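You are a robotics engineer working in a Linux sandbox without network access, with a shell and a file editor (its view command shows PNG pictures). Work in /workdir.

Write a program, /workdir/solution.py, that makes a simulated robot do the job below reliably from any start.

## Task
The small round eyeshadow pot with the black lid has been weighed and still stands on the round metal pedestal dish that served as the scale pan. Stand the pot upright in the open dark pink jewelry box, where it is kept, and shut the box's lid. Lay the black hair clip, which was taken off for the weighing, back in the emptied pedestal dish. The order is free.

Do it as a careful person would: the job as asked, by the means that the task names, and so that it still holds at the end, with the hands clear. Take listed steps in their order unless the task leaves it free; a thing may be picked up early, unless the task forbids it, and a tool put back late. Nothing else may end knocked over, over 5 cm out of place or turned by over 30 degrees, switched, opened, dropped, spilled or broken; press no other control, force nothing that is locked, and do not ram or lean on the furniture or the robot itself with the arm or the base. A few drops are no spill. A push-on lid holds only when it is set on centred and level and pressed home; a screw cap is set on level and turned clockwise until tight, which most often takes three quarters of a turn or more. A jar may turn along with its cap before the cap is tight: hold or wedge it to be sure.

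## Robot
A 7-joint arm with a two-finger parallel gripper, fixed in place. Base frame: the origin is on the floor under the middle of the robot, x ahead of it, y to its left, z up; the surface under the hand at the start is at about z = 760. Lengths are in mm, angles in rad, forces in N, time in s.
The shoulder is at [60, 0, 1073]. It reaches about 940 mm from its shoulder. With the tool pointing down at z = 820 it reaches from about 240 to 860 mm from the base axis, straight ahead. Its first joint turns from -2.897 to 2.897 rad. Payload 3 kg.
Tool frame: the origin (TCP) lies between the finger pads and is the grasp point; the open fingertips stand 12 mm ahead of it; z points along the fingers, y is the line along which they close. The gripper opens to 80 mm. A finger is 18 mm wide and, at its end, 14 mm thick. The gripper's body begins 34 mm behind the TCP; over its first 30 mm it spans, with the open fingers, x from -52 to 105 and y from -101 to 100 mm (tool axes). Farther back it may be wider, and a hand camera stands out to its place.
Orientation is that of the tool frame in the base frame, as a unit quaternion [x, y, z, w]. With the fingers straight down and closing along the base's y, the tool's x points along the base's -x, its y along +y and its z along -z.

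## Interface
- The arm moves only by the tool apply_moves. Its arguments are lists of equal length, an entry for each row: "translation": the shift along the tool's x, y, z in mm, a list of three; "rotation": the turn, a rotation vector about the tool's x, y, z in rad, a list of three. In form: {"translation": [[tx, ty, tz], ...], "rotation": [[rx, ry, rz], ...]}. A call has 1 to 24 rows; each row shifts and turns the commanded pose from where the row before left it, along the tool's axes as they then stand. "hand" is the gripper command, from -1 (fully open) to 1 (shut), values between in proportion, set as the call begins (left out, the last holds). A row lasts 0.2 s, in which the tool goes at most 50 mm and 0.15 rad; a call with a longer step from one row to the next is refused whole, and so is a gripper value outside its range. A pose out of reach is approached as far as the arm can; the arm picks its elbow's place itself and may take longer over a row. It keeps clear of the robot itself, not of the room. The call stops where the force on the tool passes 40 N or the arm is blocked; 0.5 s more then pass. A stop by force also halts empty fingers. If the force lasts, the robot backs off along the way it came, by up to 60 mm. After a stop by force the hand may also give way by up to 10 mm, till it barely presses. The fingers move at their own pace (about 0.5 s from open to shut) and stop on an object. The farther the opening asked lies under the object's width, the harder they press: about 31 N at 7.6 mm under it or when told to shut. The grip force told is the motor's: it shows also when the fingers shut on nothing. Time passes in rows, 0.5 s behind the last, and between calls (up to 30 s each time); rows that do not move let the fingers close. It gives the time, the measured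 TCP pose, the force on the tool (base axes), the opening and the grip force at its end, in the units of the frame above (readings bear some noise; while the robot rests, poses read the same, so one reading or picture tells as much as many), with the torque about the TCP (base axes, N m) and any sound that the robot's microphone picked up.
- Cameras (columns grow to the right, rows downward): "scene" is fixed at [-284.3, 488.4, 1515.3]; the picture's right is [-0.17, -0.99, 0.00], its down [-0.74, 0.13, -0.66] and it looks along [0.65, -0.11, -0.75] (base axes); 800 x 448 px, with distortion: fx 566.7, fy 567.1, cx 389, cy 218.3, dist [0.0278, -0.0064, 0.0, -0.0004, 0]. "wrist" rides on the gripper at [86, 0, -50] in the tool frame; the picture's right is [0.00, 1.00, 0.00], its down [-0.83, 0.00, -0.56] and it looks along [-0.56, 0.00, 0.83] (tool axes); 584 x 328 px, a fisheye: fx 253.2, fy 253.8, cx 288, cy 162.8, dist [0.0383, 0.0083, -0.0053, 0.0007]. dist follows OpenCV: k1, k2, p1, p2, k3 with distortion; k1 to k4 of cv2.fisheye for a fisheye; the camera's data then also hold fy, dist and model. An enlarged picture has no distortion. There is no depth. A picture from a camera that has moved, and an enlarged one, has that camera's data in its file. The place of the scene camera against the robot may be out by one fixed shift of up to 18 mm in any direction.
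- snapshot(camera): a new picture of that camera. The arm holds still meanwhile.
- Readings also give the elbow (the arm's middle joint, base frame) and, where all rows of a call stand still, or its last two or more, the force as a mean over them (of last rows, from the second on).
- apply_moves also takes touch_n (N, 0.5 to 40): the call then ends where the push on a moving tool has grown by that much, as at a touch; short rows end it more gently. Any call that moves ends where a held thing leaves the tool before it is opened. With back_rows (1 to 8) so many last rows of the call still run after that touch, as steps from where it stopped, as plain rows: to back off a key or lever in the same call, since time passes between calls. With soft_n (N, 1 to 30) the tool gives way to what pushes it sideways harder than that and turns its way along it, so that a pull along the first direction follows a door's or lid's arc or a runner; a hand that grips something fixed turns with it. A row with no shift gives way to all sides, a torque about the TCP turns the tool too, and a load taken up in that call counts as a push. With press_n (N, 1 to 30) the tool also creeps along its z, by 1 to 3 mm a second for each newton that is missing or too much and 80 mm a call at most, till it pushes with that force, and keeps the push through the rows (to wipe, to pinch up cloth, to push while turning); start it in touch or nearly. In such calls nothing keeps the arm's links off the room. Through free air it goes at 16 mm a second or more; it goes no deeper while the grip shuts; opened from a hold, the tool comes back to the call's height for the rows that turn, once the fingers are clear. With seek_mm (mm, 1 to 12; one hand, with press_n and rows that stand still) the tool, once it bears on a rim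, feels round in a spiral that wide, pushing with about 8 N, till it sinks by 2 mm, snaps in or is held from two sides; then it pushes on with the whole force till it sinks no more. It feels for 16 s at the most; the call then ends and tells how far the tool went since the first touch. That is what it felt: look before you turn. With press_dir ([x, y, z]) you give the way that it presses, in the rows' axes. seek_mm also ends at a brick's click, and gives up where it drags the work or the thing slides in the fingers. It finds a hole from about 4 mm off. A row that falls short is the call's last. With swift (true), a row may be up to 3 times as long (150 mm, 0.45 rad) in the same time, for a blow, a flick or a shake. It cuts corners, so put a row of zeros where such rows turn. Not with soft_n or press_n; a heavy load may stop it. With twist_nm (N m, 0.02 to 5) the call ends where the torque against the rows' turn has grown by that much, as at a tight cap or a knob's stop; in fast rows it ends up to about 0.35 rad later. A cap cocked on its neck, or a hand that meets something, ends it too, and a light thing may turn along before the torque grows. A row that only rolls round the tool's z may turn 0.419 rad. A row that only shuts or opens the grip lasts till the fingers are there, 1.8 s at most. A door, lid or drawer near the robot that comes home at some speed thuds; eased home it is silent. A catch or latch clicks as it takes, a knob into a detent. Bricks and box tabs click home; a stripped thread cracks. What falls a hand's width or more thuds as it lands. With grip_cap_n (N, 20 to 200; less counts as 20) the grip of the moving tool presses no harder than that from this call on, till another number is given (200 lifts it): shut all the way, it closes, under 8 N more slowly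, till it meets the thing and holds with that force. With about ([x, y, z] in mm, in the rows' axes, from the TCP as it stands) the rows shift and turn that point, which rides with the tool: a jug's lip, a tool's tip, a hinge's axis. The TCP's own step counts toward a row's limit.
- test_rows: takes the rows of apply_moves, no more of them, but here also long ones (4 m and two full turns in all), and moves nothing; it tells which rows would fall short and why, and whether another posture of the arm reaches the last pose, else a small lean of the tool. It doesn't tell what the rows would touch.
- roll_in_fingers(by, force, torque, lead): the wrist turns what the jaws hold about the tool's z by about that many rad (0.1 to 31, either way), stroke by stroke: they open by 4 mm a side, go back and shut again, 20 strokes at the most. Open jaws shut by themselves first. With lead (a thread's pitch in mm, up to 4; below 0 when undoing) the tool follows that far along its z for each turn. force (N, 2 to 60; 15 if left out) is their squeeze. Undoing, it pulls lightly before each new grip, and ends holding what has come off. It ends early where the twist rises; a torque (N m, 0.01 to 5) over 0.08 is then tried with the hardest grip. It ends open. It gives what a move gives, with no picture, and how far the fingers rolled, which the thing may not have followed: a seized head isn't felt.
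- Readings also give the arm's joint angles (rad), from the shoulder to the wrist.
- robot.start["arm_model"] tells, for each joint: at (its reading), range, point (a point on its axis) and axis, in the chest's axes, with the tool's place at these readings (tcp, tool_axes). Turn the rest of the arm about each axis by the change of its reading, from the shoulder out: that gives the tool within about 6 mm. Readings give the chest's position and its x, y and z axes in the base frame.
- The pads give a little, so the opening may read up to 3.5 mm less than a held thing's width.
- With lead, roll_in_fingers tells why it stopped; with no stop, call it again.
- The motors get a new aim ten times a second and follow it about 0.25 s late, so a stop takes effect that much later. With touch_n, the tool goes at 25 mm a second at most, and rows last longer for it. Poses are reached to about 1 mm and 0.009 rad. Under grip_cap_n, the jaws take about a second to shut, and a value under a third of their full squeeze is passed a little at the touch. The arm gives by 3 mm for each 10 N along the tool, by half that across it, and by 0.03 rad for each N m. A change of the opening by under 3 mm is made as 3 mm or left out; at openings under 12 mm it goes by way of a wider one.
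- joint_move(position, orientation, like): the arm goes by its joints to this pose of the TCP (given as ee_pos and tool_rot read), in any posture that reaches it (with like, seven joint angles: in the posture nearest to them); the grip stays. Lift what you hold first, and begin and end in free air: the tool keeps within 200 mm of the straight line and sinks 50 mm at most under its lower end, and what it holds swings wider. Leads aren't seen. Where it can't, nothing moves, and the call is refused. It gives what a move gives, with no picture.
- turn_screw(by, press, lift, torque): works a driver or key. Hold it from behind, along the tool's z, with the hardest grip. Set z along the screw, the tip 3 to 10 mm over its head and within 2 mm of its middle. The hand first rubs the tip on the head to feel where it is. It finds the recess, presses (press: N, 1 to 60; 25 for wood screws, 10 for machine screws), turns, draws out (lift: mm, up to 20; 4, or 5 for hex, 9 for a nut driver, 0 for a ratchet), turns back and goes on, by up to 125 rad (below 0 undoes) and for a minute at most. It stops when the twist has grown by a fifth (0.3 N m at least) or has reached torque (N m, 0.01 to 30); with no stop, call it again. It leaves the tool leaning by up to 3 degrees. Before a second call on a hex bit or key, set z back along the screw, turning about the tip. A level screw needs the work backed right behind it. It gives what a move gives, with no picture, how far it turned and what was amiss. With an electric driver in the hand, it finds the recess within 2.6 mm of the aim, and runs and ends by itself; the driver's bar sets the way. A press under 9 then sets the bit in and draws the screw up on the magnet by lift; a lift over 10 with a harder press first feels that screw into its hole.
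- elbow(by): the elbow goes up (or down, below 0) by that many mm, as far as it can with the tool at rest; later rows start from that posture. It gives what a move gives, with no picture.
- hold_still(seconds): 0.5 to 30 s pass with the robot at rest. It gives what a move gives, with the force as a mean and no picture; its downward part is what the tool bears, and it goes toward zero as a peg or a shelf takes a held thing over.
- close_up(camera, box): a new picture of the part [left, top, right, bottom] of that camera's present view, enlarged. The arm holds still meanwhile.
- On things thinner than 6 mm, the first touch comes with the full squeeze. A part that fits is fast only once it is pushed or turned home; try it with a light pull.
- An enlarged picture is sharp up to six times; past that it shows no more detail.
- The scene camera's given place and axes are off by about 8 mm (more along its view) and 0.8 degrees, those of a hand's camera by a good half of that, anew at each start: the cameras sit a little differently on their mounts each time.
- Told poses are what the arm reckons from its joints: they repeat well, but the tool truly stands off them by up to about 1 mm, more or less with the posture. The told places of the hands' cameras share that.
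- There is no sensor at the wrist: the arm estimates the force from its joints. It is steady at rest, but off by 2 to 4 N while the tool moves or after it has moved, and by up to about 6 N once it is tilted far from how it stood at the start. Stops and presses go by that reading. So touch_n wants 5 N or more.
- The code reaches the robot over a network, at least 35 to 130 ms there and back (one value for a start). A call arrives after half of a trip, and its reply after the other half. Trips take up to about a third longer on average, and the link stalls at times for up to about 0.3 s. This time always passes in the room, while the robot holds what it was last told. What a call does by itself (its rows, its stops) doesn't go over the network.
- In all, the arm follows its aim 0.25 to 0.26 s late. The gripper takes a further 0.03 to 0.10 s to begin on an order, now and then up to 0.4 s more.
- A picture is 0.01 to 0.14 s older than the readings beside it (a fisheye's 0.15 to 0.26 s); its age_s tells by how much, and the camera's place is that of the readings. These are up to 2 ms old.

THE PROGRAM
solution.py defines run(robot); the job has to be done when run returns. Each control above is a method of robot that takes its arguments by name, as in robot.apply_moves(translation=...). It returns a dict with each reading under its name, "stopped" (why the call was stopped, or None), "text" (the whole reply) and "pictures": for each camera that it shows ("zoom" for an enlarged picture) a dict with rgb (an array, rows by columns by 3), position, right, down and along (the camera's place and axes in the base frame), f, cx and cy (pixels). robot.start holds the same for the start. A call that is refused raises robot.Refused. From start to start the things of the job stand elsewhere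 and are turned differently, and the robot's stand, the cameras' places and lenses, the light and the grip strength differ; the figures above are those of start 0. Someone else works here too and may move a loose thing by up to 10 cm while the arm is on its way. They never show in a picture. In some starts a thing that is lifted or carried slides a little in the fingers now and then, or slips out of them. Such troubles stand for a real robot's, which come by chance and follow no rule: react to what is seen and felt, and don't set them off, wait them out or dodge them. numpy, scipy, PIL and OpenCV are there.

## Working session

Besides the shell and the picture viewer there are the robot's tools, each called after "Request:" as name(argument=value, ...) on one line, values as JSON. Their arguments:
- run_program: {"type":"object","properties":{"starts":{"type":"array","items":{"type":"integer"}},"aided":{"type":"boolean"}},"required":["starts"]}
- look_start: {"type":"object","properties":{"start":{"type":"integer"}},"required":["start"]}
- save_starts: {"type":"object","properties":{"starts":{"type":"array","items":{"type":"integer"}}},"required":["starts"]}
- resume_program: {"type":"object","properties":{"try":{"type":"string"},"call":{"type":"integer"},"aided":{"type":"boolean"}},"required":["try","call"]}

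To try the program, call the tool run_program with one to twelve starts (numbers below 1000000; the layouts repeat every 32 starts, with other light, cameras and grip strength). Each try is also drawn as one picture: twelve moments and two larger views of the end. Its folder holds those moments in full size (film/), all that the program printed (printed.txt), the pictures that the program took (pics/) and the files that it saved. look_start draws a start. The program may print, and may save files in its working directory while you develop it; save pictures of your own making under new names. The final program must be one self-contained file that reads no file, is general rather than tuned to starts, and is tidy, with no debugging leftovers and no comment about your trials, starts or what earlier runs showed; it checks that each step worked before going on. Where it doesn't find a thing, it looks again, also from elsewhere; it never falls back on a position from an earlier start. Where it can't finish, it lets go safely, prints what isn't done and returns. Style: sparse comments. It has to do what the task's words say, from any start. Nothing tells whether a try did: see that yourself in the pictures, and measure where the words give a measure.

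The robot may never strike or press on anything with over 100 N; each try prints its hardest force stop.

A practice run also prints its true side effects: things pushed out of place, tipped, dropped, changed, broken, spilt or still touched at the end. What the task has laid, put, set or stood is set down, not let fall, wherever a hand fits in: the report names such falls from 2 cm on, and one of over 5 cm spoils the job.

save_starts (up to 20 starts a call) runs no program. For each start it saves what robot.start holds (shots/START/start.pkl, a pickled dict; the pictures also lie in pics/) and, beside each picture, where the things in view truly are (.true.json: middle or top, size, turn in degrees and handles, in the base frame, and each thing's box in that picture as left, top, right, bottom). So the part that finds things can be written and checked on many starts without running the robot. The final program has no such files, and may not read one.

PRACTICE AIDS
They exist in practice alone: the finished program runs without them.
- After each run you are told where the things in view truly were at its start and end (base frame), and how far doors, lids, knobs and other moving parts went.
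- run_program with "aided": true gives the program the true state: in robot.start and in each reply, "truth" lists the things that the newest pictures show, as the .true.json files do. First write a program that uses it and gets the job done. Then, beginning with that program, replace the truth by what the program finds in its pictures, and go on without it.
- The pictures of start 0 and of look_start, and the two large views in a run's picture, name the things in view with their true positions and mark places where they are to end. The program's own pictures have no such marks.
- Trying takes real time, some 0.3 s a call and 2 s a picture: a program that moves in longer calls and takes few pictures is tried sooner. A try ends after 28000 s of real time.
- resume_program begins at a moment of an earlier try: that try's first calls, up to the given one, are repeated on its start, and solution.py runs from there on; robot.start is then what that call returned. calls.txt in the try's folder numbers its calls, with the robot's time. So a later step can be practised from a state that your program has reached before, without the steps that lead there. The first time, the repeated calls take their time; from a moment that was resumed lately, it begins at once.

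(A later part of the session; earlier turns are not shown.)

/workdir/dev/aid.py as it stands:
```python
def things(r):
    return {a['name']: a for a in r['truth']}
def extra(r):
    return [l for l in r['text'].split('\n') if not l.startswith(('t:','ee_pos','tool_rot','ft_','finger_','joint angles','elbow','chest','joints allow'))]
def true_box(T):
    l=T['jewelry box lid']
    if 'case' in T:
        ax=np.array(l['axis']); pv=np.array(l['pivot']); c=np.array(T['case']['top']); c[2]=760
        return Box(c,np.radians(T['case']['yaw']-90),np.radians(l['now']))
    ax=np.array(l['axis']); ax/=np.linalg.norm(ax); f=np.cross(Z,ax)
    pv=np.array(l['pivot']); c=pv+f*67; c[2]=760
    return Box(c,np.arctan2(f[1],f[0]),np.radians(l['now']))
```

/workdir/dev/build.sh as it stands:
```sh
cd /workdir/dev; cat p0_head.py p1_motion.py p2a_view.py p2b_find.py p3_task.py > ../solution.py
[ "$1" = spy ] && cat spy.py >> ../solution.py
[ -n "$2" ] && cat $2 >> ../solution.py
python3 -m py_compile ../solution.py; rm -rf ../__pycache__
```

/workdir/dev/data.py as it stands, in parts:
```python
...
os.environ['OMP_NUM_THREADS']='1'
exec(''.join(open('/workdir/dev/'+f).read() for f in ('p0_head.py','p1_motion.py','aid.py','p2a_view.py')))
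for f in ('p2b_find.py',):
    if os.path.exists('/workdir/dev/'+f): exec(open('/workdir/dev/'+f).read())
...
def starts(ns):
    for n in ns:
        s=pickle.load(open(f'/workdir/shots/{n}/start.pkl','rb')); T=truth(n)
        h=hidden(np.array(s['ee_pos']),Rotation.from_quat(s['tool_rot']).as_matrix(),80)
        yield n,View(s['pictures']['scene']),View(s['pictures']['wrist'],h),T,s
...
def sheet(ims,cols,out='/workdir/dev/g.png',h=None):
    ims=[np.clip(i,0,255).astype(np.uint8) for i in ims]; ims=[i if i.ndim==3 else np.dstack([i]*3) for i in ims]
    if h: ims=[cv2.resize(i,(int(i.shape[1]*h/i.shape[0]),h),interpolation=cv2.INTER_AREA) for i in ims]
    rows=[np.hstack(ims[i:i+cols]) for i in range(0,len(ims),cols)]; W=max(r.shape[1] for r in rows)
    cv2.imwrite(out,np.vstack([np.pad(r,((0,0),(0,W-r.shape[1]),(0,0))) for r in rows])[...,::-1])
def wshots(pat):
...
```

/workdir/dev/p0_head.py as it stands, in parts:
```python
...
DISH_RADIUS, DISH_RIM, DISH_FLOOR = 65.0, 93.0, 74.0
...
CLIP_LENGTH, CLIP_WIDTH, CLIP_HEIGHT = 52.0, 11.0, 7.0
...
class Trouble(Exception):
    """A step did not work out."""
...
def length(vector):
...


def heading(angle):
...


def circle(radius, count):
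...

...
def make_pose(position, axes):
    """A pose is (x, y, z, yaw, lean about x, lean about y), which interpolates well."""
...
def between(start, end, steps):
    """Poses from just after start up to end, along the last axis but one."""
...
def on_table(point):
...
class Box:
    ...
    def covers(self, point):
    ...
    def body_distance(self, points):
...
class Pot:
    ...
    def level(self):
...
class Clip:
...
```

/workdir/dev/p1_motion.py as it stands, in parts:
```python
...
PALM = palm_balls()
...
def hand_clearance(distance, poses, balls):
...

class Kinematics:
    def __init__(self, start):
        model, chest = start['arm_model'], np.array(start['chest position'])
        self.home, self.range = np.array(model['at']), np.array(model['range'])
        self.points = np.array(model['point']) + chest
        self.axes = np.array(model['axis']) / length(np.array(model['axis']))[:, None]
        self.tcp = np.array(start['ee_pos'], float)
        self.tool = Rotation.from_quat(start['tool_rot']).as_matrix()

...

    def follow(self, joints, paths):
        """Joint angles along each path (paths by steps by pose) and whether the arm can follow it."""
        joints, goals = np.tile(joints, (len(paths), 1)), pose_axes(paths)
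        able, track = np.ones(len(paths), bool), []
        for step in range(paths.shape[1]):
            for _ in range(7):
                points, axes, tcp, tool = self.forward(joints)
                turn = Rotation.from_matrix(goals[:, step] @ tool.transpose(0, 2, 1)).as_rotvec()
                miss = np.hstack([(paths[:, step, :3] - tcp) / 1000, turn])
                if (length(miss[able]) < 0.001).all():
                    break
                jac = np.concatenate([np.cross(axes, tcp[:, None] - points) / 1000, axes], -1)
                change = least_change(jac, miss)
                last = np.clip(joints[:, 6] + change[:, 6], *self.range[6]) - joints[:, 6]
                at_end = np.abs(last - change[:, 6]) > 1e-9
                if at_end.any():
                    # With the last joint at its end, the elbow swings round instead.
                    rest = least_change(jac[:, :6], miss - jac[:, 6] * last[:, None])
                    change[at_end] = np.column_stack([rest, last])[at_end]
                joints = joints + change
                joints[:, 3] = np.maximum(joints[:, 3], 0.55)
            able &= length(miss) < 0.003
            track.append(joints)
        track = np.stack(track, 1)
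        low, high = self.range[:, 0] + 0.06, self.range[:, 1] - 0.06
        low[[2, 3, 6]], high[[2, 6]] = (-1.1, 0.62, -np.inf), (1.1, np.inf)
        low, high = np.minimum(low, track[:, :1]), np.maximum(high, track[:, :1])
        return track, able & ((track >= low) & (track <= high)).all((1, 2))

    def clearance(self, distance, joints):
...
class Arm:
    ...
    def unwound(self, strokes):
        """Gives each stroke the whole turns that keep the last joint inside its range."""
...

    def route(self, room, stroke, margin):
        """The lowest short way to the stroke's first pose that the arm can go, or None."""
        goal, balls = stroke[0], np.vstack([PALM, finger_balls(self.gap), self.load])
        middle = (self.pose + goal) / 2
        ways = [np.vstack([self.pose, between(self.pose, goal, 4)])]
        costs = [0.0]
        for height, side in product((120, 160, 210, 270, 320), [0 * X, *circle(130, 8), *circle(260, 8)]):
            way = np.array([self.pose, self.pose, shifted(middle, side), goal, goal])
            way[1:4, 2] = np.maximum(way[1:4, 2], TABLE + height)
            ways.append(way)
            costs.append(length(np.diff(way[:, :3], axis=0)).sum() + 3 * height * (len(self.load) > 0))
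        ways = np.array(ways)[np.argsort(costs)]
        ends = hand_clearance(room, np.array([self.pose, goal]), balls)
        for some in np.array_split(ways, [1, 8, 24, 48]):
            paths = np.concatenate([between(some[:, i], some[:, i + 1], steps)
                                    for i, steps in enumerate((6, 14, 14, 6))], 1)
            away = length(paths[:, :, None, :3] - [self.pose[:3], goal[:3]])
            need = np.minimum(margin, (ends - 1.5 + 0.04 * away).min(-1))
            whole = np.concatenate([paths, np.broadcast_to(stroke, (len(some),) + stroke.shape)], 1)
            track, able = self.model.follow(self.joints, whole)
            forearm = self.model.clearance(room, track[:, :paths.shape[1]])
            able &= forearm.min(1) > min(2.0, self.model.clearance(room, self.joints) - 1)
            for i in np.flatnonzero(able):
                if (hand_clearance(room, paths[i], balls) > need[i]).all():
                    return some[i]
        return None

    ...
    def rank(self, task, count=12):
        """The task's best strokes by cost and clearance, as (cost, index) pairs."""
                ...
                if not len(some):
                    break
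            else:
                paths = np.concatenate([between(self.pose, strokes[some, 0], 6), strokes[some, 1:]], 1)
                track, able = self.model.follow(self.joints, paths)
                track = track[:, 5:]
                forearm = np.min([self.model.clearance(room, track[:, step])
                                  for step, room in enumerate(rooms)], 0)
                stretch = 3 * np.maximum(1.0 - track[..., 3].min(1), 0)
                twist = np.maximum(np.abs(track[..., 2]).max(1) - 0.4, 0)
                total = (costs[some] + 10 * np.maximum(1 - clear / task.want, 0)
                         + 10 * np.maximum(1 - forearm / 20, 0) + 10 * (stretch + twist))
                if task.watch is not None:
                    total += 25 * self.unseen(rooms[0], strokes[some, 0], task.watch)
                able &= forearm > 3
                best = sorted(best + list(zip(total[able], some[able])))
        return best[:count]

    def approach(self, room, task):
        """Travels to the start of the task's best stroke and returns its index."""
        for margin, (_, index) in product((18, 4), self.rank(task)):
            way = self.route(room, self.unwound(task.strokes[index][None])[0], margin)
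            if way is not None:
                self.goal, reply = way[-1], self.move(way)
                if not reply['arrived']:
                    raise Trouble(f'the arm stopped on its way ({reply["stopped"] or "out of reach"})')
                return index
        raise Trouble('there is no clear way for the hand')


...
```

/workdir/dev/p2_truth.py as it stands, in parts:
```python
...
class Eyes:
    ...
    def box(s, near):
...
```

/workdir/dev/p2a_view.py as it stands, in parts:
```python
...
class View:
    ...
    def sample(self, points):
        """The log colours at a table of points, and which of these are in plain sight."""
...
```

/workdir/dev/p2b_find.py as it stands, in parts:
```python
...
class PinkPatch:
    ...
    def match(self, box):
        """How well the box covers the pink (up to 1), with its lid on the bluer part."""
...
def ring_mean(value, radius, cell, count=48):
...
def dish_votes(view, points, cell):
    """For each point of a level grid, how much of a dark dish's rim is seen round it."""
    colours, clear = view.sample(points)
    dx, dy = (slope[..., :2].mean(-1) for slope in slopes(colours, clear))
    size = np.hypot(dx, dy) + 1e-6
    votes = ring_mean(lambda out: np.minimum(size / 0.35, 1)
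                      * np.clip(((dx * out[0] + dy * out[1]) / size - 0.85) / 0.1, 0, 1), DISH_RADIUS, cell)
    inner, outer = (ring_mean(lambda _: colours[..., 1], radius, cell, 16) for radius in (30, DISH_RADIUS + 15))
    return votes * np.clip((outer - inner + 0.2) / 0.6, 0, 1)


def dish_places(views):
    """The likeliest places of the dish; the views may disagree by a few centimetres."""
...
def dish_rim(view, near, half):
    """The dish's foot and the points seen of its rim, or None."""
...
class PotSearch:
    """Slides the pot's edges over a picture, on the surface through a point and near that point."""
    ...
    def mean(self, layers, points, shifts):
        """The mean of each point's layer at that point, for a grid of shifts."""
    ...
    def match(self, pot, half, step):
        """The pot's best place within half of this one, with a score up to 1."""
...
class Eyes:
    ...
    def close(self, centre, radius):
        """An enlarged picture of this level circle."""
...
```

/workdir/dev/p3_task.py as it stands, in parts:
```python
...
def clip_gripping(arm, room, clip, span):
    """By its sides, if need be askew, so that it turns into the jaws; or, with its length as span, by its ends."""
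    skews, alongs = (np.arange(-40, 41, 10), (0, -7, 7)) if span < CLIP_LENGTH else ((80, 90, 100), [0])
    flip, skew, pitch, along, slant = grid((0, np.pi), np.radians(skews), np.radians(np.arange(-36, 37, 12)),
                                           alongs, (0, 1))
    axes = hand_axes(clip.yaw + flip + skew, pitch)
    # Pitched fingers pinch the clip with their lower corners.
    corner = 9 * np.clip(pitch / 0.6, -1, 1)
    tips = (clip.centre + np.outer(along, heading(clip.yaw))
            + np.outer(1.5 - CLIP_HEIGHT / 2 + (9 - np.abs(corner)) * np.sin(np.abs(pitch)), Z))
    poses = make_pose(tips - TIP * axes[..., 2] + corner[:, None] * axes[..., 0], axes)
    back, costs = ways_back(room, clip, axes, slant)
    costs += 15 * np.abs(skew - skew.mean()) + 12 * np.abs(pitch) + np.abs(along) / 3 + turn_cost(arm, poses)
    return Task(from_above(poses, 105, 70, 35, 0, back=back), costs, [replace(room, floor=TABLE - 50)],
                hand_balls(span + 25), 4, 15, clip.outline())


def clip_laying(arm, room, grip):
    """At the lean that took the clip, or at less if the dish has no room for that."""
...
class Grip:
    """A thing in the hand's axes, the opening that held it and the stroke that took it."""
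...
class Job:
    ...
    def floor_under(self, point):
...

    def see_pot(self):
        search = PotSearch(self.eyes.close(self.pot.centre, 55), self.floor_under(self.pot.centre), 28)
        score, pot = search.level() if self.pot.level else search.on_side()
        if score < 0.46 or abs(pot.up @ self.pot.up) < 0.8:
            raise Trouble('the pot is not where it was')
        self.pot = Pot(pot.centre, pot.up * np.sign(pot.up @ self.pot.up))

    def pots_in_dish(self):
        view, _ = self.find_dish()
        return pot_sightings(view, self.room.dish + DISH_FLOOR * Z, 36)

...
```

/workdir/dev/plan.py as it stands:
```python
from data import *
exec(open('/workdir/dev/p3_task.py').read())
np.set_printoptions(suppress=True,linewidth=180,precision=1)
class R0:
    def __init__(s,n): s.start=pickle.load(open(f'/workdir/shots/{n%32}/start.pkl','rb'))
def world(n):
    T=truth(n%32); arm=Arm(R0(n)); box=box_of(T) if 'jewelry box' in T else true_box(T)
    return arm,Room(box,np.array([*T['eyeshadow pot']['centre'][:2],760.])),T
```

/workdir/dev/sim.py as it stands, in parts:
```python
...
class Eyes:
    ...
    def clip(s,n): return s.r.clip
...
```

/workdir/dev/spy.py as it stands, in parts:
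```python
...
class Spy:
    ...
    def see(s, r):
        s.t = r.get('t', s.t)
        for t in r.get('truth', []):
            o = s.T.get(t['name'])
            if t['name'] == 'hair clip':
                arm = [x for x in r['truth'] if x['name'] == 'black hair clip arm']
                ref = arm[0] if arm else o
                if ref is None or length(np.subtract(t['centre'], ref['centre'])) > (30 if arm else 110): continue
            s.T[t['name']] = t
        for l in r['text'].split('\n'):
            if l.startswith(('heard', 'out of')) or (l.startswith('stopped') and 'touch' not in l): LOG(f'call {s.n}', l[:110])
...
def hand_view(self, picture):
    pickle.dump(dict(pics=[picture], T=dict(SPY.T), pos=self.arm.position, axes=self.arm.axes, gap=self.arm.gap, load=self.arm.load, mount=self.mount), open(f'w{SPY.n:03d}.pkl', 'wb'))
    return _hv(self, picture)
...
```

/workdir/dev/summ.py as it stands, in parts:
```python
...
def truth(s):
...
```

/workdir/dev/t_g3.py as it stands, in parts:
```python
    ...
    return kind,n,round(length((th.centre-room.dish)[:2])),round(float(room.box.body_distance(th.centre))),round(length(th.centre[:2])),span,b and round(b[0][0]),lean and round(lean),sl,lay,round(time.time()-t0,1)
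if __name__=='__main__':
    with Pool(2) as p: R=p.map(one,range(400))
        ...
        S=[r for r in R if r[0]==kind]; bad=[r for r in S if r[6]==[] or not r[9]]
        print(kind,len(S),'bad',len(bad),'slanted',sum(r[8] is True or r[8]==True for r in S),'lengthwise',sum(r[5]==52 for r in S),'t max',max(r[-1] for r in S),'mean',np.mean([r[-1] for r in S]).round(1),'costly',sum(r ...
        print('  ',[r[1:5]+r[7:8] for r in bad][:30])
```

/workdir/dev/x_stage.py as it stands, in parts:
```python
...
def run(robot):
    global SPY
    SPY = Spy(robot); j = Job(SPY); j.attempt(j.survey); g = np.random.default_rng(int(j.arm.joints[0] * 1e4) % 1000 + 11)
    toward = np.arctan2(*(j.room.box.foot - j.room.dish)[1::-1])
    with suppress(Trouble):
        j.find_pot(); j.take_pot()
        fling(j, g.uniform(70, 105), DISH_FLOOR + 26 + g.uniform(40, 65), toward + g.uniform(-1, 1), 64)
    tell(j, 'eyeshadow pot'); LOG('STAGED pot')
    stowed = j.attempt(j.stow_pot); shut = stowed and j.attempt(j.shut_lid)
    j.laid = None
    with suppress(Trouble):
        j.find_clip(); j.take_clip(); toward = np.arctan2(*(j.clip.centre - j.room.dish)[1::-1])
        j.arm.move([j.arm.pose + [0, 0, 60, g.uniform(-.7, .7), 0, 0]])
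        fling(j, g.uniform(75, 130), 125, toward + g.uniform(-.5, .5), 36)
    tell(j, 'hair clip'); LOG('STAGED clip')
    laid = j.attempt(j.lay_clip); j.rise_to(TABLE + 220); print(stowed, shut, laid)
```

View /workdir/dev/g.png

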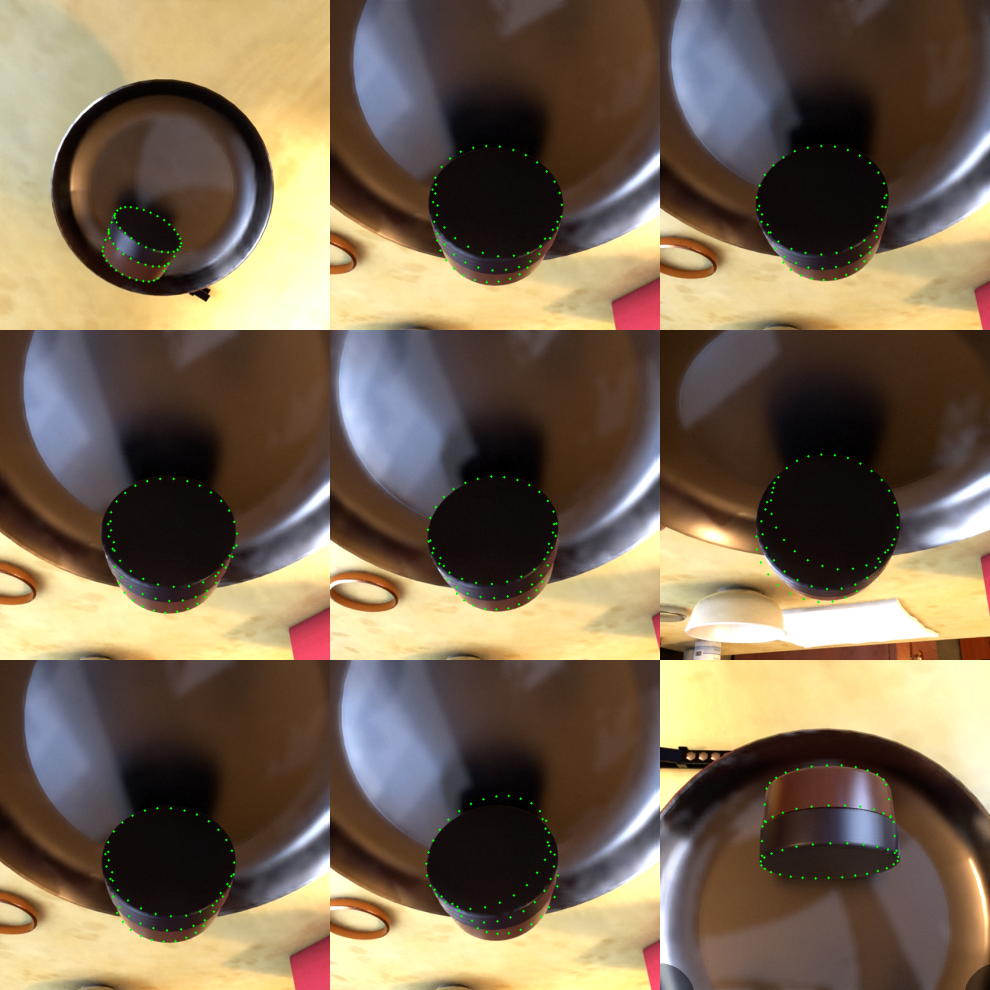

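```bash
cd /workdir/dev && cat > t_sp.py <<'E'
from data import *
pot=Pot(np.array([404.,498.4,855]),heading(np.radians(-66.))*np.cos(.07)+np.sin(.07)*Z)
for k in (34,37,39,44,46,51,57,59,65):
  for n,v,T,d in wshots(f'023_start6/w{k:03d}.pkl'):
    s=PotSearch(v,np.array([404.,499,834]),28); b=s.match(pot,28,.8); print(n,round(b[0],2),b[1].centre.round(1))
E
python3 t_sp.py
cat > t_g4.py <<'E'
from plan import *
from multiprocessing import Pool
src=open('p3_task.py').read()
if len(sys.argv)>1:
    exec(src.replace('((80, 90, 100), [0])','(np.arange(50, 131, 10), [0])').replace('np.arange(-36, 37, 12)',sys.argv[1]))
def one(k):
    g=np.random.default_rng(k); n=k%32; arm,room,T=world(n)
    room=replace(room,box=replace(room.box,lid=0.)); 
    if 'hair clip' not in T or n not in C: return
    while True:
        c=on_table(C[n])+g.uniform(40,100)*heading(g.uniform(0,7)); th=Clip(c+3.5*Z,g.uniform(0,7))
        if length((c-room.dish)[:2])>65+26 and room.box.body_distance(c+20*Z)>26 and not room.box.covers(c): break
    for span in (CLIP_WIDTH,CLIP_LENGTH):
        t=clip_gripping(arm,room,th,span); b=arm.rank(t,count=1)
        if b: break
    return n,round(length((th.centre-room.dish)[:2])),round(float(room.box.body_distance(th.centre))),round(length(th.centre[:2])),span,b and round(b[0][0])
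C={n:truth(n)['hair clip']['centre'] for n in range(32) if 'hair clip' in truth(n)}
if __name__=='__main__':
    with Pool(2) as p: R=[r for r in p.map(one,range(640)) if r]
    bad=[r for r in R if r[5]==[]]; print(len(R),'lengthwise',sum(r[4]==52 for r in R),'bad',len(bad),[r[:4] for r in bad])
E
python3 t_g4.py; python3 t_g4.py "np.arange(-36, 37, 12)"; python3 t_g4.py "np.arange(-36, 49, 12)"
```

```text
6/w034 0.79 [404.  498.4 855. ]
6/w037 0.38 [404.  499.2 855. ]
6/w039 0.38 [404.8 498.4 855. ]
6/w044 0.38 [403.2 500.  855. ]
6/w046 0.35 [404.  499.2 855. ]
6/w051 0.15 [404.  499.2 855. ]
6/w057 0.4 [404.  499.2 855. ]
6/w059 0.37 [404.8 500.  855. ]
6/w065 0.73 [406.4 497.6 855. ]
640 lengthwise 6 bad 2 [(9, 288, 31, 513), (12, 227, 43, 545)]
640 lengthwise 6 bad 2 [(9, 288, 31, 513), (12, 227, 43, 545)]
640 lengthwise 6 bad 0 []
```

```bash
cd /workdir/dev && python3 - <<'E'
def sub(s, a, b, n=1):
    assert s.count(a) == n, (a, s.count(a))
    return s.replace(a, b)
def cut(s, a, b, new):
    i = s.index(a); j = s.index(b, i)
    return s[:i] + new + s[j:]
s = open('p3_task.py').read()
s = cut(s, "    def see_pot(self", "    def pots_in_dish(", '''    def see_pot(self):
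        """A pot on its side shows too little of its outline from close by, so it stays as seen from above."""
        if self.pot.level:
            view = self.eyes.close(self.pot.centre, 55)
            score, pot = PotSearch(view, self.floor_under(self.pot.centre), 28).level()
            if score < 0.46:
                raise Trouble('the pot is not where it was')
            self.pot.centre = pot.centre

''')
s = sub(s, "np.arange(-36, 37, 12)", "np.arange(-36, 49, 12)")
open('p3_task.py', 'w').write(s)
s = open('spy.py').read()
s = sub(s, "load=self.arm.load, mount=self.mount)", "load=self.arm.load, mount=self.mount, joints=self.arm.joints)")
s = sub(s, "        s.t = r.get('t', s.t)\n", "        s.t = r.get('t', s.t)\n        if 'joint angles' in r:\n            with open('joints.txt', 'a') as f: print(s.n, r['joint angles'], r['ee_pos'], r['tool_rot'], r.get('elbow'), r['finger_gap'], file=f)\n")
open('spy.py', 'w').write(s)
E
cat > ../solution.py <<'E'
def run(robot):
    print({k: v for k, v in robot.start.items() if k in ('joint angles', 'ee_pos', 'tool_rot', 'elbow', 'text')})
E
python3 - <<'E'
import pickle,numpy as np
for k in (132,140,142,144,147,149,151):
    d=pickle.load(open(f'/workdir/runs/023_start0/w{k}.pkl','rb')); print(k,d['pos'],d['axes'].round(2).tolist(),d['load'][[0,-1]].round(0).tolist() if len(d['load']) else '')
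E
```

```text
132 [339.9 340.  880.5] [[-0.48, -0.85, 0.22], [-0.77, 0.53, 0.35], [-0.41, 0.0, -0.91]] 
140 [ 396.8  355.6 1035.3] [[-0.5, -0.86, -0.0], [-0.86, 0.5, 0.0], [-0.0, 0.0, -1.0]] [[-26.0, -0.0, 14.0, 7.0], [22.0, 0.0, 14.0, 7.0]]
142 [ 370.   386.9 1034.7] [[-0.94, -0.34, 0.0], [-0.34, 0.94, 0.0], [-0.0, 0.0, -1.0]] [[-26.0, -0.0, 14.0, 7.0], [22.0, 0.0, 14.0, 7.0]]
144 [ 313.5  367.2 1034.9] [[-0.91, -0.34, 0.24], [-0.33, 0.94, 0.09], [-0.26, 0.0, -0.97]] [[-26.0, -0.0, 14.0, 7.0], [22.0, 0.0, 14.0, 7.0]]
147 [ 312.9  367.4 1085.1] [[-0.94, -0.34, 0.0], [-0.34, 0.94, 0.0], [-0.0, -0.0, -1.0]] [[-26.0, -0.0, 14.0, 7.0], [22.0, 0.0, 14.0, 7.0]]
149 [ 306.7  406.3 1035. ] [[-0.97, 0.0, 0.26], [0.0, 1.0, 0.0], [-0.26, 0.0, -0.97]] [[-26.0, -0.0, 14.0, 7.0], [22.0, 0.0, 14.0, 7.0]]
151 [422.1 410.4 933.9] [[-0.77, 0.53, 0.34], [0.49, 0.84, -0.22], [-0.4, -0.01, -0.91]] [[-26.0, -0.0, 14.0, 7.0], [22.0, 0.0, 14.0, 7.0]]
```

Request:
resume_program(try="runs/023_start0", call=137, aided=true)

```text
start 0: the program ran to its end; ended at 246 s after 0 calls; force stops 0; side effects: hair clip is still touched; picture: runs/024_start0/film.png
truly, at the start (base frame, mm): eyeshadow pot middle [426.0, 408.0, 844.0], turned -45.0 degrees; case top [195.0, 546.0, 765.0], turned 68.0 degrees; jewelry box lid middle [115.0, 578.0, 910.0], turned to 100.0 degrees (shut 0.0, open 100.0); hair clip middle [319.0, 291.0, 764.0], turned -162.0 degrees; clip stand top [426.0, 408.0, 834.0], turned -45.0 degrees; eyeshadow pot lid middle [426.0, 408.0, 854.0], turned -45.0 degrees; pedestal dish middle [426.0, 408.0, 807.0], turned -45.0 degrees; black hair clip arm middle [319.0, 291.0, 766.0], turned to -0.0 degrees (shut 0.0, open 24.0); jewelry box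 middle [198.0, 545.0, 802.0], turned 68.0 degrees; mirror head middle [703.0, 610.0, 1088.0], turned to -0.0 degrees (shut 0.0, open 180.0)
truly, at the end (base frame, mm): jewelry box lid middle [195.0, 546.0, 854.0], turned to -0.0 degrees (shut 0.0, open 100.0); hair clip middle [297.0, 288.0, 868.0], turned -87.0 degrees; clip stand top [426.0, 408.0, 834.0], turned -45.0 degrees; black hair clip arm middle [297.0, 288.0, 870.0], turned to -0.0 degrees (shut 0.0, open 24.0); pedestal dish middle [426.0, 408.0, 807.0], turned -45.0 degrees; jewelry box middle [198.0, 545.0, 802.0], turned 68.0 degrees; swatch card middle [689.0, 322.0, 760.0], turned -39.0 degrees; bangle middle [490.0, 656.0, 765.0], turned -45.0 degrees
truly, parts that move: jewelry box lid turns from 0 (shut) to 100 (open) degrees: 100 at the start, -0 to 100 on the way, -0 at the end; black hair clip arm turns from 0 (shut) to 24 (open) degrees: -0 at the start, -0 to -0 on the way, -0 at the end; mirror head turns from 0 (shut) to 180 (open) degrees: -0 at the start, -0 to -0 on the way, -0 at the end; mirror light knob turns from 0 (shut) to 120 (open) degrees: 0 at the start, 0 to 0 on the way, 0 at the end; palette lid turns from 0 (shut) to 135 (open) degrees: -0 at the start, -0 to -0 on the way, -0 at the end
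{'text': "t: 245.5\nee_pos: [297.6, 285.1, 880.1]\ntool_rot: [0.714, -0.681, -0.117, -0.114]\nft_force: [0.2, -0.6, 0.3]\nft_torque: [0.03, -0.06, 0.23]\nfinger_gap: 9.7\nfinger_force: 31.3\njoint angles: [2.044, -0.846, -1.618, 2.826, -1.356, 0.546, 0.017]\nelbow: [242.1, -175.1, 1280.0]\nout of reach, approached as far as the arm can: row 9 (row 9: the arm would meet the robot's body; short by 6.0 mm and 0.052 rad)\njoints allow a turn about the tool's z of: [0.0, -3.665]\nchest position: [-0.1, -0.5, 1073.2]\nchest axes: [[1.0, 0.0, 0.0], [0.0, 1.0, 0.0001], [0.0, -0.0001, 1.0]]", 'ee_pos': [297.6, 285.1, 880.1], 'tool_rot': [0.714, -0.681, -0.117, -0.114], 'joint angles': [2.044, -0.846, -1.618, 2.826, -1.356, 0.546, 0.017], 'elbow': [242.1, -175.1, 1280.0]}
```

```bash
cd /workdir && cat > solution.py <<'E'
def run(robot):
    print(robot.start['joint angles'], robot.start['ee_pos'], robot.start['elbow'])
    r = robot.elbow(by=300)
    print(r['text'])
E
python3 - <<'E'
import pickle
print(pickle.load(open('/workdir/shots/0/start.pkl','rb'))['arm_model']['range'])
E
cd dev && cat > t_j.py <<'E'
from plan import *
for n in range(32):
    arm,room,T=world(n)
    if 'hair clip' not in T: continue
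    c=np.array(T['hair clip']['centre'],float); out=[]
    for c2 in (c,c*[1-90/length(c[:2])]*np.array([1,1,0])+[0,0,c[2]]):
        t=clip_gripping(arm,replace(room,box=replace(room.box,lid=0.)),Clip(c2,np.radians(T['hair clip']['yaw'])),11.); b=arm.rank(t,count=1)
        st=arm.unwound(t.strokes[b[0][1]][None]); tr,_=arm.model.follow(arm.joints,np.concatenate([between(arm.pose,st[:,0],6),st[:,1:]],1))
        out+=[round(length(c2[:2])),tr[0,:,3].max().round(2),np.abs(tr[0,:,2]).max().round(2)]
    print(n,*out,end=' | ')
E
python3 t_j.py
```

```text
[[-2.86234, 2.86234], [-1.72788, 1.72788], [-2.86234, 2.86234], [0.10472, 3.03687], [-2.86234, 2.86234], [-0.57596, 3.12414], [-3.64774, 2.07694]]
0 432 2.76 0.07 342 2.92 0.14 | 1 702 2.24 0.42 612 2.11 0.44 | 2 434 2.97 0.8 344 2.97 0.89 | 3 559 2.54 0.37 469 2.69 0.28 | 4 499 2.63 0.37 409 2.85 0.24 | 5 425 2.79 0.35 335 2.96 0.41 | 6 616 2.3 0.52 526 2.42 0.49 | 7 669 2.21 0.38 579 2.12 0.04 | 8 488 2.57 0.27 398 2.84 0.23 | 9 499 2.6 0.09 409 2.87 0.04 | 10 489 2.49 0.09 399 2.78 0.11 | 11 470 2.69 0.16 380 2.96 0.26 | 12 532 2.63 0.29 442 2.71 0.3 | 13 482 2.57 0.1 392 2.85 0.1 | 14 561 2.39 0.07 471 2.57 0.09 | 15 593 2.31 0.22 503 2.45 0.29 | 16 513 2.34 0.17 423 2.76 0.18 | 17 521 2.44 0.11 431 2.73 0.15 | 18 601 2.32 0.42 511 2.49 0.46 | 19 591 2.29 0.29 501 2.56 0.28 | 20 602 2.43 0.33 512 2.58 0.38 | 21 565 2.49 0.74 475 2.64 0.07 | 22 585 2.46 0.17 495 2.59 0.17 | 23 483 2.59 0.17 393 2.85 0.18 | 24 452 2.76 0.46 362 2.9 0.51 | 25 488 2.54 0.16 398 2.82 0.21 | 26 565 2.36 0.06 475 2.65 0.08 | 27 491 2.68 0.65 401 2.89 0.76 | 28 525 2.45 0.33 435 2.7 0.38 | 29 476 2.61 0.46 386 2.89 0.46 | 30 627 2.4 0.31 537 2.54 0.3 | 31 670 2.24 0.74 580 2.37 0.74 | 
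```

Request:
resume_program(try="runs/023_start0", call=142, aided=true)

```text
start 0: the program ran to its end; ended at 254 s after 1 calls; force stops 0; side effects: hair clip is still touched; hair clip was dropped, not set down; hair clip was let fall 10 cm into its place; picture: runs/025_start0/film.png
truly, at the start (base frame, mm): eyeshadow pot middle [426.0, 408.0, 844.0], turned -45.0 degrees; case top [195.0, 546.0, 765.0], turned 68.0 degrees; jewelry box lid middle [115.0, 578.0, 910.0], turned to 100.0 degrees (shut 0.0, open 100.0); hair clip middle [319.0, 291.0, 764.0], turned -162.0 degrees; clip stand top [426.0, 408.0, 834.0], turned -45.0 degrees; eyeshadow pot lid middle [426.0, 408.0, 854.0], turned -45.0 degrees; pedestal dish middle [426.0, 408.0, 807.0], turned -45.0 degrees; black hair clip arm middle [319.0, 291.0, 766.0], turned to -0.0 degrees (shut 0.0, open 24.0); jewelry box middle [198.0, 545.0, 802.0], turned 68.0 degrees; mirror head middle [703.0, 610.0, 1088.0], turned to -0.0 degrees (shut 0.0, open 180.0)
truly, at the end (base frame, mm): jewelry box lid middle [195.0, 546.0, 854.0], turned to -0.0 degrees (shut 0.0, open 100.0); hair clip middle [369.0, 386.0, 1022.0], turned -160.0 degrees; clip stand top [426.0, 408.0, 834.0], turned -45.0 degrees; black hair clip arm middle [370.0, 386.0, 1024.0], turned to -0.0 degrees (shut 0.0, open 24.0); pedestal dish middle [426.0, 408.0, 807.0], turned -45.0 degrees; jewelry box middle [198.0, 545.0, 802.0], turned 68.0 degrees; bangle middle [490.0, 656.0, 765.0], turned -45.0 degrees; mirror head middle [703.0, 610.0, 1088.0], turned to -0.0 degrees (shut 0.0, open 180.0); mirror light knob middle [660.0, 560.0, 790.0], turned to 0.0 degrees (shut 0.0, open 120.0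); swatch card middle [689.0, 322.0, 760.0], turned -39.0 degrees; paper tissue middle [696.0, 460.0, 762.0], its own corners [[608.0, 465.0, 762.0], [652.0, 382.0, 760.0], [785.0, 452.0, 760.0], [737.0, 539.0, 760.0]], 100% lying open
truly, parts that move: jewelry box lid turns from 0 (shut) to 100 (open) degrees: 100 at the start, -0 to 100 on the way, -0 at the end; black hair clip arm turns from 0 (shut) to 24 (open) degrees: -0 at the start, -0 to -0 on the way, -0 at the end; mirror head turns from 0 (shut) to 180 (open) degrees: -0 at the start, -0 to -0 on the way, -0 at the end; mirror light knob turns from 0 (shut) to 120 (open) degrees: 0 at the start, 0 to 0 on the way, 0 at the end
[2.29, -0.48, -1.306, 2.271, -0.532, 1.072, 0.941] [370.0, 386.8, 1034.6] [202.9, -43.0, 1363.0]
t: 253.9
ee_pos: [369.9, 386.3, 1035.2]
tool_rot: [-0.17, 0.985, 0.0, -0.001]
ft_force: [-1.8, -0.8, 1.0]
ft_torque: [-0.14, -0.33, 0.18]
finger_gap: 9.7
finger_force: 31.7
joint angles: [2.03, -0.255, -1.098, 2.292, -0.272, 0.986, 0.756]
elbow: [145.1, -6.0, 1387.9]
out of reach, approached as far as the arm can: row 1
chest position: [-0.1, -0.4, 1073.2]
chest axes: [[1.0, 0.0, 0.0], [0.0, 1.0, 0.0], [0.0, 0.0, 1.0]]
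```

```bash
cd /workdir/dev && cat > t_j2.py <<'E'
from plan import *
arm,room,T=world(0); room.box.lid=0.
def put(j,w):
    d=pickle.load(open(f'/workdir/runs/023_start0/w{w}.pkl','rb')); arm.joints=np.array(j); arm.position,arm.axes=d['pos'],d['axes']; arm.pose=make_pose(d['pos'],d['axes']); arm.gap=d['gap']; arm.load=d['load']
put([2.29, -0.48, -1.306, 2.271, -0.532, 1.072, 0.941],142)
st=np.array([[339.6,341.2,776.7,*np.radians([57.9,20.3,-12.8])]])
t=clip_laying(arm,room,Grip(Clip(np.array([-2,0,14.]),0.),9.7,st))
b=arm.rank(t); print(len(b),[(round(c),i) for c,i in b])
print([arm.route(room,arm.unwound(t.strokes[i][None])[0],18,*([.15] if len(sys.argv)>1 else [])) is not None for _,i in b])
E
python3 t_j2.py
python3 - <<'E'
def sub(s, a, b, n=1):
    assert s.count(a) == n, (a, s.count(a))
    return s.replace(a, b)
s = open('p1_motion.py').read()
s = sub(s, """        low[[2, 3, 6]], high[[2, 6]] = (-1.1, 0.62, -np.inf), (1.1, np.inf)
        low, high = np.minimum(low, track[:, :1]), np.maximum(high, track[:, :1])
""", """        twist = max(1.1, abs(first[2]) + 0.4)
        low[[2, 3, 6]], high[[2, 6]] = (-twist, 0.62, -np.inf), (twist, np.inf)
        low, high = np.minimum(low, track[:, :1]), np.maximum(high, track[:, :1])
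""")
s = sub(s, "    def follow(self, joints, paths):", "    def follow(self, first, paths):")
s = sub(s, "joints, goals = np.tile(joints, (len(paths), 1))", "joints, goals = np.tile(first, (len(paths), 1))")
s = sub(s, "class Kinematics:", '''def strain(joints):
    """How far the arm is overstretched, folded up or twisted."""
    bend = joints[..., 3]
    return 3 * np.abs(bend - np.clip(bend, 1.0, 2.65)) + np.maximum(np.abs(joints[..., 2]) - 0.4, 0)


class Kinematics:''')
s = sub(s, """                stretch = 3 * np.maximum(1.0 - track[..., 3].min(1), 0)
                twist = np.maximum(np.abs(track[..., 2]).max(1) - 0.4, 0)
""", "")
s = sub(s, "+ 10 * (stretch + twist))", "+ 10 * strain(track).max(1))")
s = sub(s, "def route(self, room, stroke, margin):", "def route(self, room, stroke, margin, slack):")
s = sub(s, """            for i in np.flatnonzero(able):
""", """            able &= strain(track).max(1) < strain(track[:, [0, paths.shape[1], -1]]).max(1) + slack
            for i in np.flatnonzero(able):
""")
s = sub(s, "for margin, (_, index) in product((18, 4), self.rank(task)):", "for limits, (_, index) in product(((18, 0.2), (4, 2.0)), self.rank(task)):")
s = sub(s, "[None])[0], margin)", "[None])[0], *limits)")
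open('p1_motion.py', 'w').write(s)
E
python3 t_j2.py 1
```

```text
0 []
[]
0 []
[]
```

```bash
cd /workdir/dev && cat >> t_j2.py <<'E'
S=arm.unwound(t.strokes); tr,able=arm.model.follow(arm.joints,np.concatenate([between(arm.pose,S[:,0],6),S[:,1:]],1))
np.set_printoptions(precision=2)
c=hand_clearance(room,S[:,-1],PALM)
for i in range(0,48,4): print(i,np.degrees(S[i,0,3]).round(),able[i],c[i].round(1),tr[i,-1],arm.model.clearance(room,tr[i,-1]).round())
E
python3 t_j2.py 1
```

```text
0 []
[]
0 58.0 False 20.3 [ 2.94 -0.59 -2.28  2.32 -1.47  0.23  0.9 ] 140.0
4 88.0 False 20.3 [ 2.65 -0.9  -2.02  2.31 -1.26  0.42  0.01] 138.0
8 118.0 False 20.3 [ 2.56 -1.17 -1.87  2.22 -1.11  0.76 -0.7 ] 140.0
12 148.0 False 20.3 [ 2.62 -1.31 -1.79  2.06 -1.02  1.09 -1.26] 145.0
16 178.0 False 20.3 [ 2.75 -1.36 -1.76  1.89 -1.    1.38 -1.74] 152.0
20 208.0 False 20.3 [ 2.88 -1.36 -1.75  1.77 -1.05  1.6  -2.19] 161.0
24 238.0 False 20.3 [ 2.97 -1.32 -1.75  1.75 -1.15  1.72 -2.63] 171.0
28 268.0 False 20.3 [ 3.01 -1.27 -1.77  1.82 -1.28  1.73 -3.05] 175.0
32 -62.0 False 20.3 [ 4.84 -0.6  -3.91  2.08  0.05  0.82  2.02] 120.0
36 -32.0 False 20.3 [ 4.16 -0.37 -3.24  2.22 -0.68  0.64  2.06] 134.0
40 -2.0 False 20.3 [ 3.18 -0.49 -2.31  2.28 -1.34  0.67  1.96] 150.0
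44 28.0 False 20.3 [ 3.1  -0.48 -2.35  2.32 -1.51  0.39  1.55] 145.0
```

```bash
cd /workdir/dev && python3 - <<'E'
def sub(s, a, b, n=1):
    assert s.count(a) == n, (a, s.count(a))
    return s.replace(a, b)
s = open('p1_motion.py').read()
s = sub(s, """        twist = max(1.1, abs(first[2]) + 0.4)
        low[[2, 3, 6]], high[[2, 6]] = (-twist, 0.62, -np.inf), (twist, np.inf)
""", """        low[[2, 3, 6]], high[[2, 6]] = (-1.1, 0.62, -np.inf), (1.1, np.inf)
""")
s = sub(s, "    def follow(self, first, paths):", "    def follow(self, joints, paths):")
s = sub(s, """        joints, goals = np.tile(first, (len(paths), 1))""", """        if abs(joints[2]) > 0.9:
            # The arm unwinds a twisted shoulder by itself.
            joints = joints + joints[2] * np.array([0.7, 0, -0.7, 0, 0, 0, 0])
        joints, goals = np.tile(joints, (len(paths), 1))""")
open('p1_motion.py', 'w').write(s)
E
python3 t_j2.py 1 | head -5
cat > t_v.py <<'E'
from data import *
ims=[]
for k in sys.argv[2:]:
  for n,v,T,d in wshots(f'{sys.argv[1]}/w{int(k):03d}.pkl'):
    im=np.ascontiguousarray(np.clip(v.rgb*(.5+.5*v.clear[...,None]),0,255).astype(np.uint8)); cv2.putText(im,n,(5,30),0,1,(0,255,0),2); ims.append(im)
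sheet(ims,4,h=280)
E
ls ../runs/023_start10/w1[1-6]*.pkl | xargs -n1 basename | tr '\n' ' '; python3 t_v.py 023_start10 120 127 137 144 150 151 156 157
```

```text
12 [(6, np.int64(40)), (6, np.int64(38)), (6, np.int64(42)), (6, np.int64(46)), (6, np.int64(36)), (6, np.int64(0)), (6, np.int64(44)), (6, np.int64(34)), (7, np.int64(2)), (7, np.int64(28)), (8, np.int64(22)), (8, np.int64(20))]
[True, True, True, True, True, True, True, True, True, True, True, True]
0 58.0 True 20.3 [ 1.28  0.37 -0.3   2.34  1.34  0.1  -1.31] 146.0
4 88.0 True 20.3 [ 1.5   0.41 -0.64  2.31  1.33  0.48 -1.81] 153.0
8 118.0 True 20.3 [ 1.44  0.46 -0.68  2.22  1.12  0.77 -2.15] 160.0
w115.pkl w118.pkl w120.pkl w122.pkl w124.pkl w127.pkl w135.pkl w137.pkl w139.pkl w141.pkl w144.pkl w150.pkl w151.pkl w154.pkl w156.pkl w157.pkl w159.pkl w161.pkl w167.pkl w169.pkl 
```

View /workdir/dev/g.png

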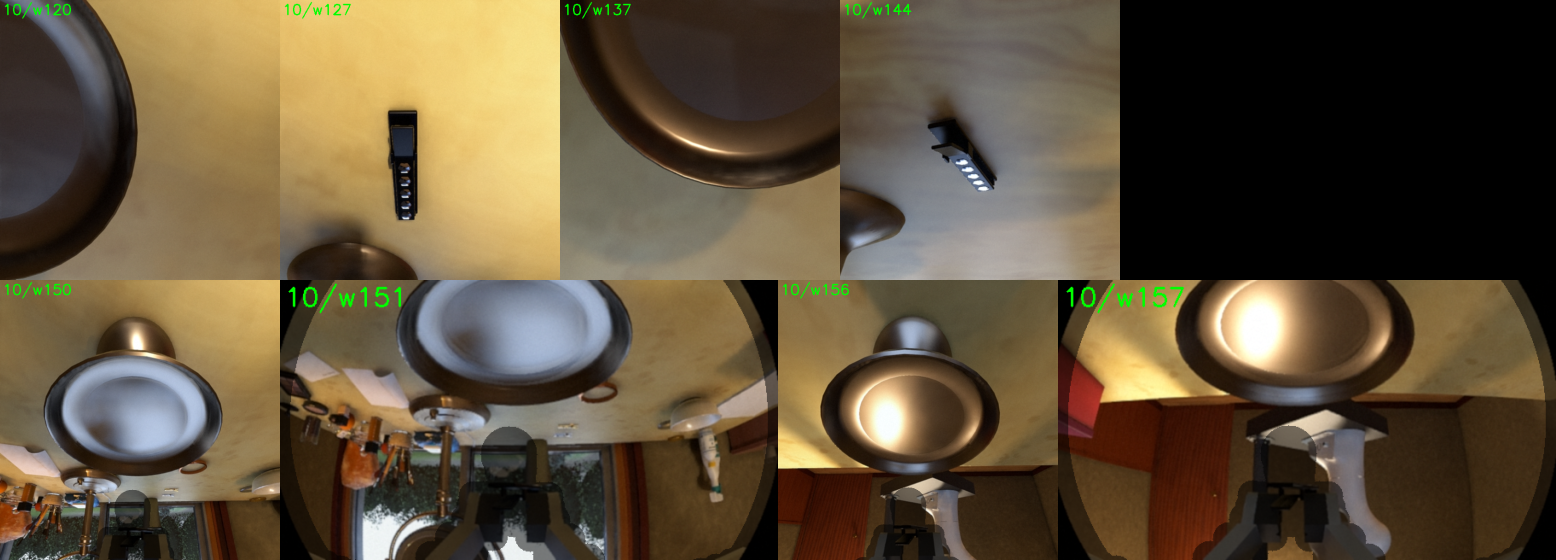

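```bash
cd /workdir/dev && cat > t_d5.py <<'E'
from data import *
from multiprocessing import Pool
def one(n):
    for _,s,w,T,st in starts([n]):
        t=np.array(T['eyeshadow pot']['centre'][:2]); P=list(dish_places([s,w]))
        return [round(length(p[:2]-t)) for p in P]
def two(pat):
    o=[]
    for n,v,T,d in wshots(pat):
        t=np.array([*truth(int(n.split('/')[0])%32)['eyeshadow pot']['centre'][:2],760.])
        if v.sample((t+93*Z+circle(65,24))[None])[1].mean()<.7 or (t-v.position)@v.axes[:,2]<50: continue
        r=dish_rim(v,t+[8,-6,0],25); o.append((n,None if r is None else round(length(r[0]-t),1)))
    return o
if __name__=='__main__':
  with Pool(2) as p:
    R=p.map(one,range(52)); print('first ok',sum(bool(r) and r[0]<35 for r in R),'any',sum(any(x<35 for x in r) for r in R),'extra',sum(x>=35 for r in R for x in r))
    R=sum(p.map(two,['023_start%d/w*.pkl'%n for n in (0,6,10,12)]+['019_start%d/w*.pkl'%n for n in range(106,113)]),[])
    print(len(R),'miss',[n for n,e in R if e is None],'off',[(n,e) for n,e in R if e and e>7])
E
python3 t_d5.py
python3 - <<'E'
s = open('p2b_find.py').read()
a="""    inner, outer = (ring_mean(lambda _: colours[..., 1], radius, cell, 16) for radius in (30, DISH_RADIUS + 15))
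    return votes * np.clip((outer - inner + 0.2) / 0.6, 0, 1)
"""
b="""    floor, wall, table = (ring_mean(lambda _: colours[..., 1], radius, cell, 16) for radius in (30, 60, 80))
    return votes * np.clip((table - np.minimum(floor, wall) + 0.2) / 0.6, 0, 1)
"""
assert a in s
open('p2b_find.py','w').write(s.replace(a,b))
E
python3 t_d5.py
```

```text
first ok 51 any 51 extra 34
188 miss ['0/w021', '0/w146', '6/w108', '6/w117', '10/w047', '10/w150', '10/w151', '10/w156', '10/w157', '12/w151', '108/w004', '108/w006'] off [('0/w009', np.float64(9.5)), ('0/w011', np.float64(7.4)), ('0/w019', np.float64(7.1)), ('6/w004', np.float64(9.4)), ('6/w006', np.float64(8.6)), ('6/w097', np.float64(7.1)), ('6/w099', np.float64(7.9)), ('10/w002', np.float64(9.7)), ('10/w008', np.float64(11.6)), ('10/w010', np.float64(7.1)), ('10/w012', np.float64(7.8)), ('10/w014', np.float64(7.4)), ('10/w016', np.float64(7.3)), ('12/w002', np.float64(7.7)), ('12/w004', np.float64(17.2)), ('12/w006', np.float64(16.8)), ('12/w008', np.float64(7.2)), ('12/w010', np.float64(8.4)), ('12/w012', np.float64(8.1)), ('12/w014', np.float64(7.7)), ('106/w002', np.float64(12.5)), ('106/w015', np.float64(13.0)), ('106/w017', np.float64(7.7)), ('106/w019', np.float64(7.4)), ('106/w021', np.float64(8.3)), ('106/w023', np.float64(8.4)), ('108/w002', np.float64(13.9)), ('111/w004', np.float64(11.2)), ('111/w006', np.float64(11.2)), ('112/w016', np.float64(7.9)), ('112/w040', np.float64(12.6))]
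first ok 51 any 51 extra 48
188 miss ['0/w021', '6/w108', '6/w117', '10/w047', '108/w004', '108/w006'] off [('0/w009', np.float64(9.5)), ('0/w011', np.float64(7.4)), ('0/w019', np.float64(7.1)), ('6/w004', np.float64(9.4)), ('6/w006', np.float64(8.6)), ('6/w097', np.float64(7.1)), ('6/w099', np.float64(7.9)), ('10/w002', np.float64(9.7)), ('10/w008', np.float64(11.6)), ('10/w010', np.float64(7.1)), ('10/w012', np.float64(7.8)), ('10/w014', np.float64(7.4)), ('10/w016', np.float64(7.3)), ('12/w002', np.float64(7.7)), ('12/w004', np.float64(17.2)), ('12/w006', np.float64(16.8)), ('12/w008', np.float64(7.2)), ('12/w010', np.float64(8.4)), ('12/w012', np.float64(8.1)), ('12/w014', np.float64(7.7)), ('106/w002', np.float64(12.5)), ('106/w015', np.float64(13.0)), ('106/w017', np.float64(7.7)), ('106/w019', np.float64(7.4)), ('106/w021', np.float64(8.3)), ('106/w023', np.float64(8.4)), ('108/w002', np.float64(13.9)), ('111/w004', np.float64(11.2)), ('111/w006', np.float64(11.2)), ('112/w016', np.float64(7.9)), ('112/w040', np.float64(12.6))]
```

```bash
cd /workdir/dev && bash build.sh spy x_stage.py && cat > lg.sh <<'E'
cd /workdir/runs; for d in "$@"; do echo "=== $d"; grep -e TRUE -e TROUBLE -e STAGED -e 'out of' -e thud -e find_pot -e close_on -e 'True$' -e cpu $d/log.txt | grep -v 'stow_pot TROUBLE the pot is not\|lay_clip TROUBLE the dish' | sed 's/Pot(centre=array//; s/up=array//' | cut -c1-130; done
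E
```

```text
(no output)
```

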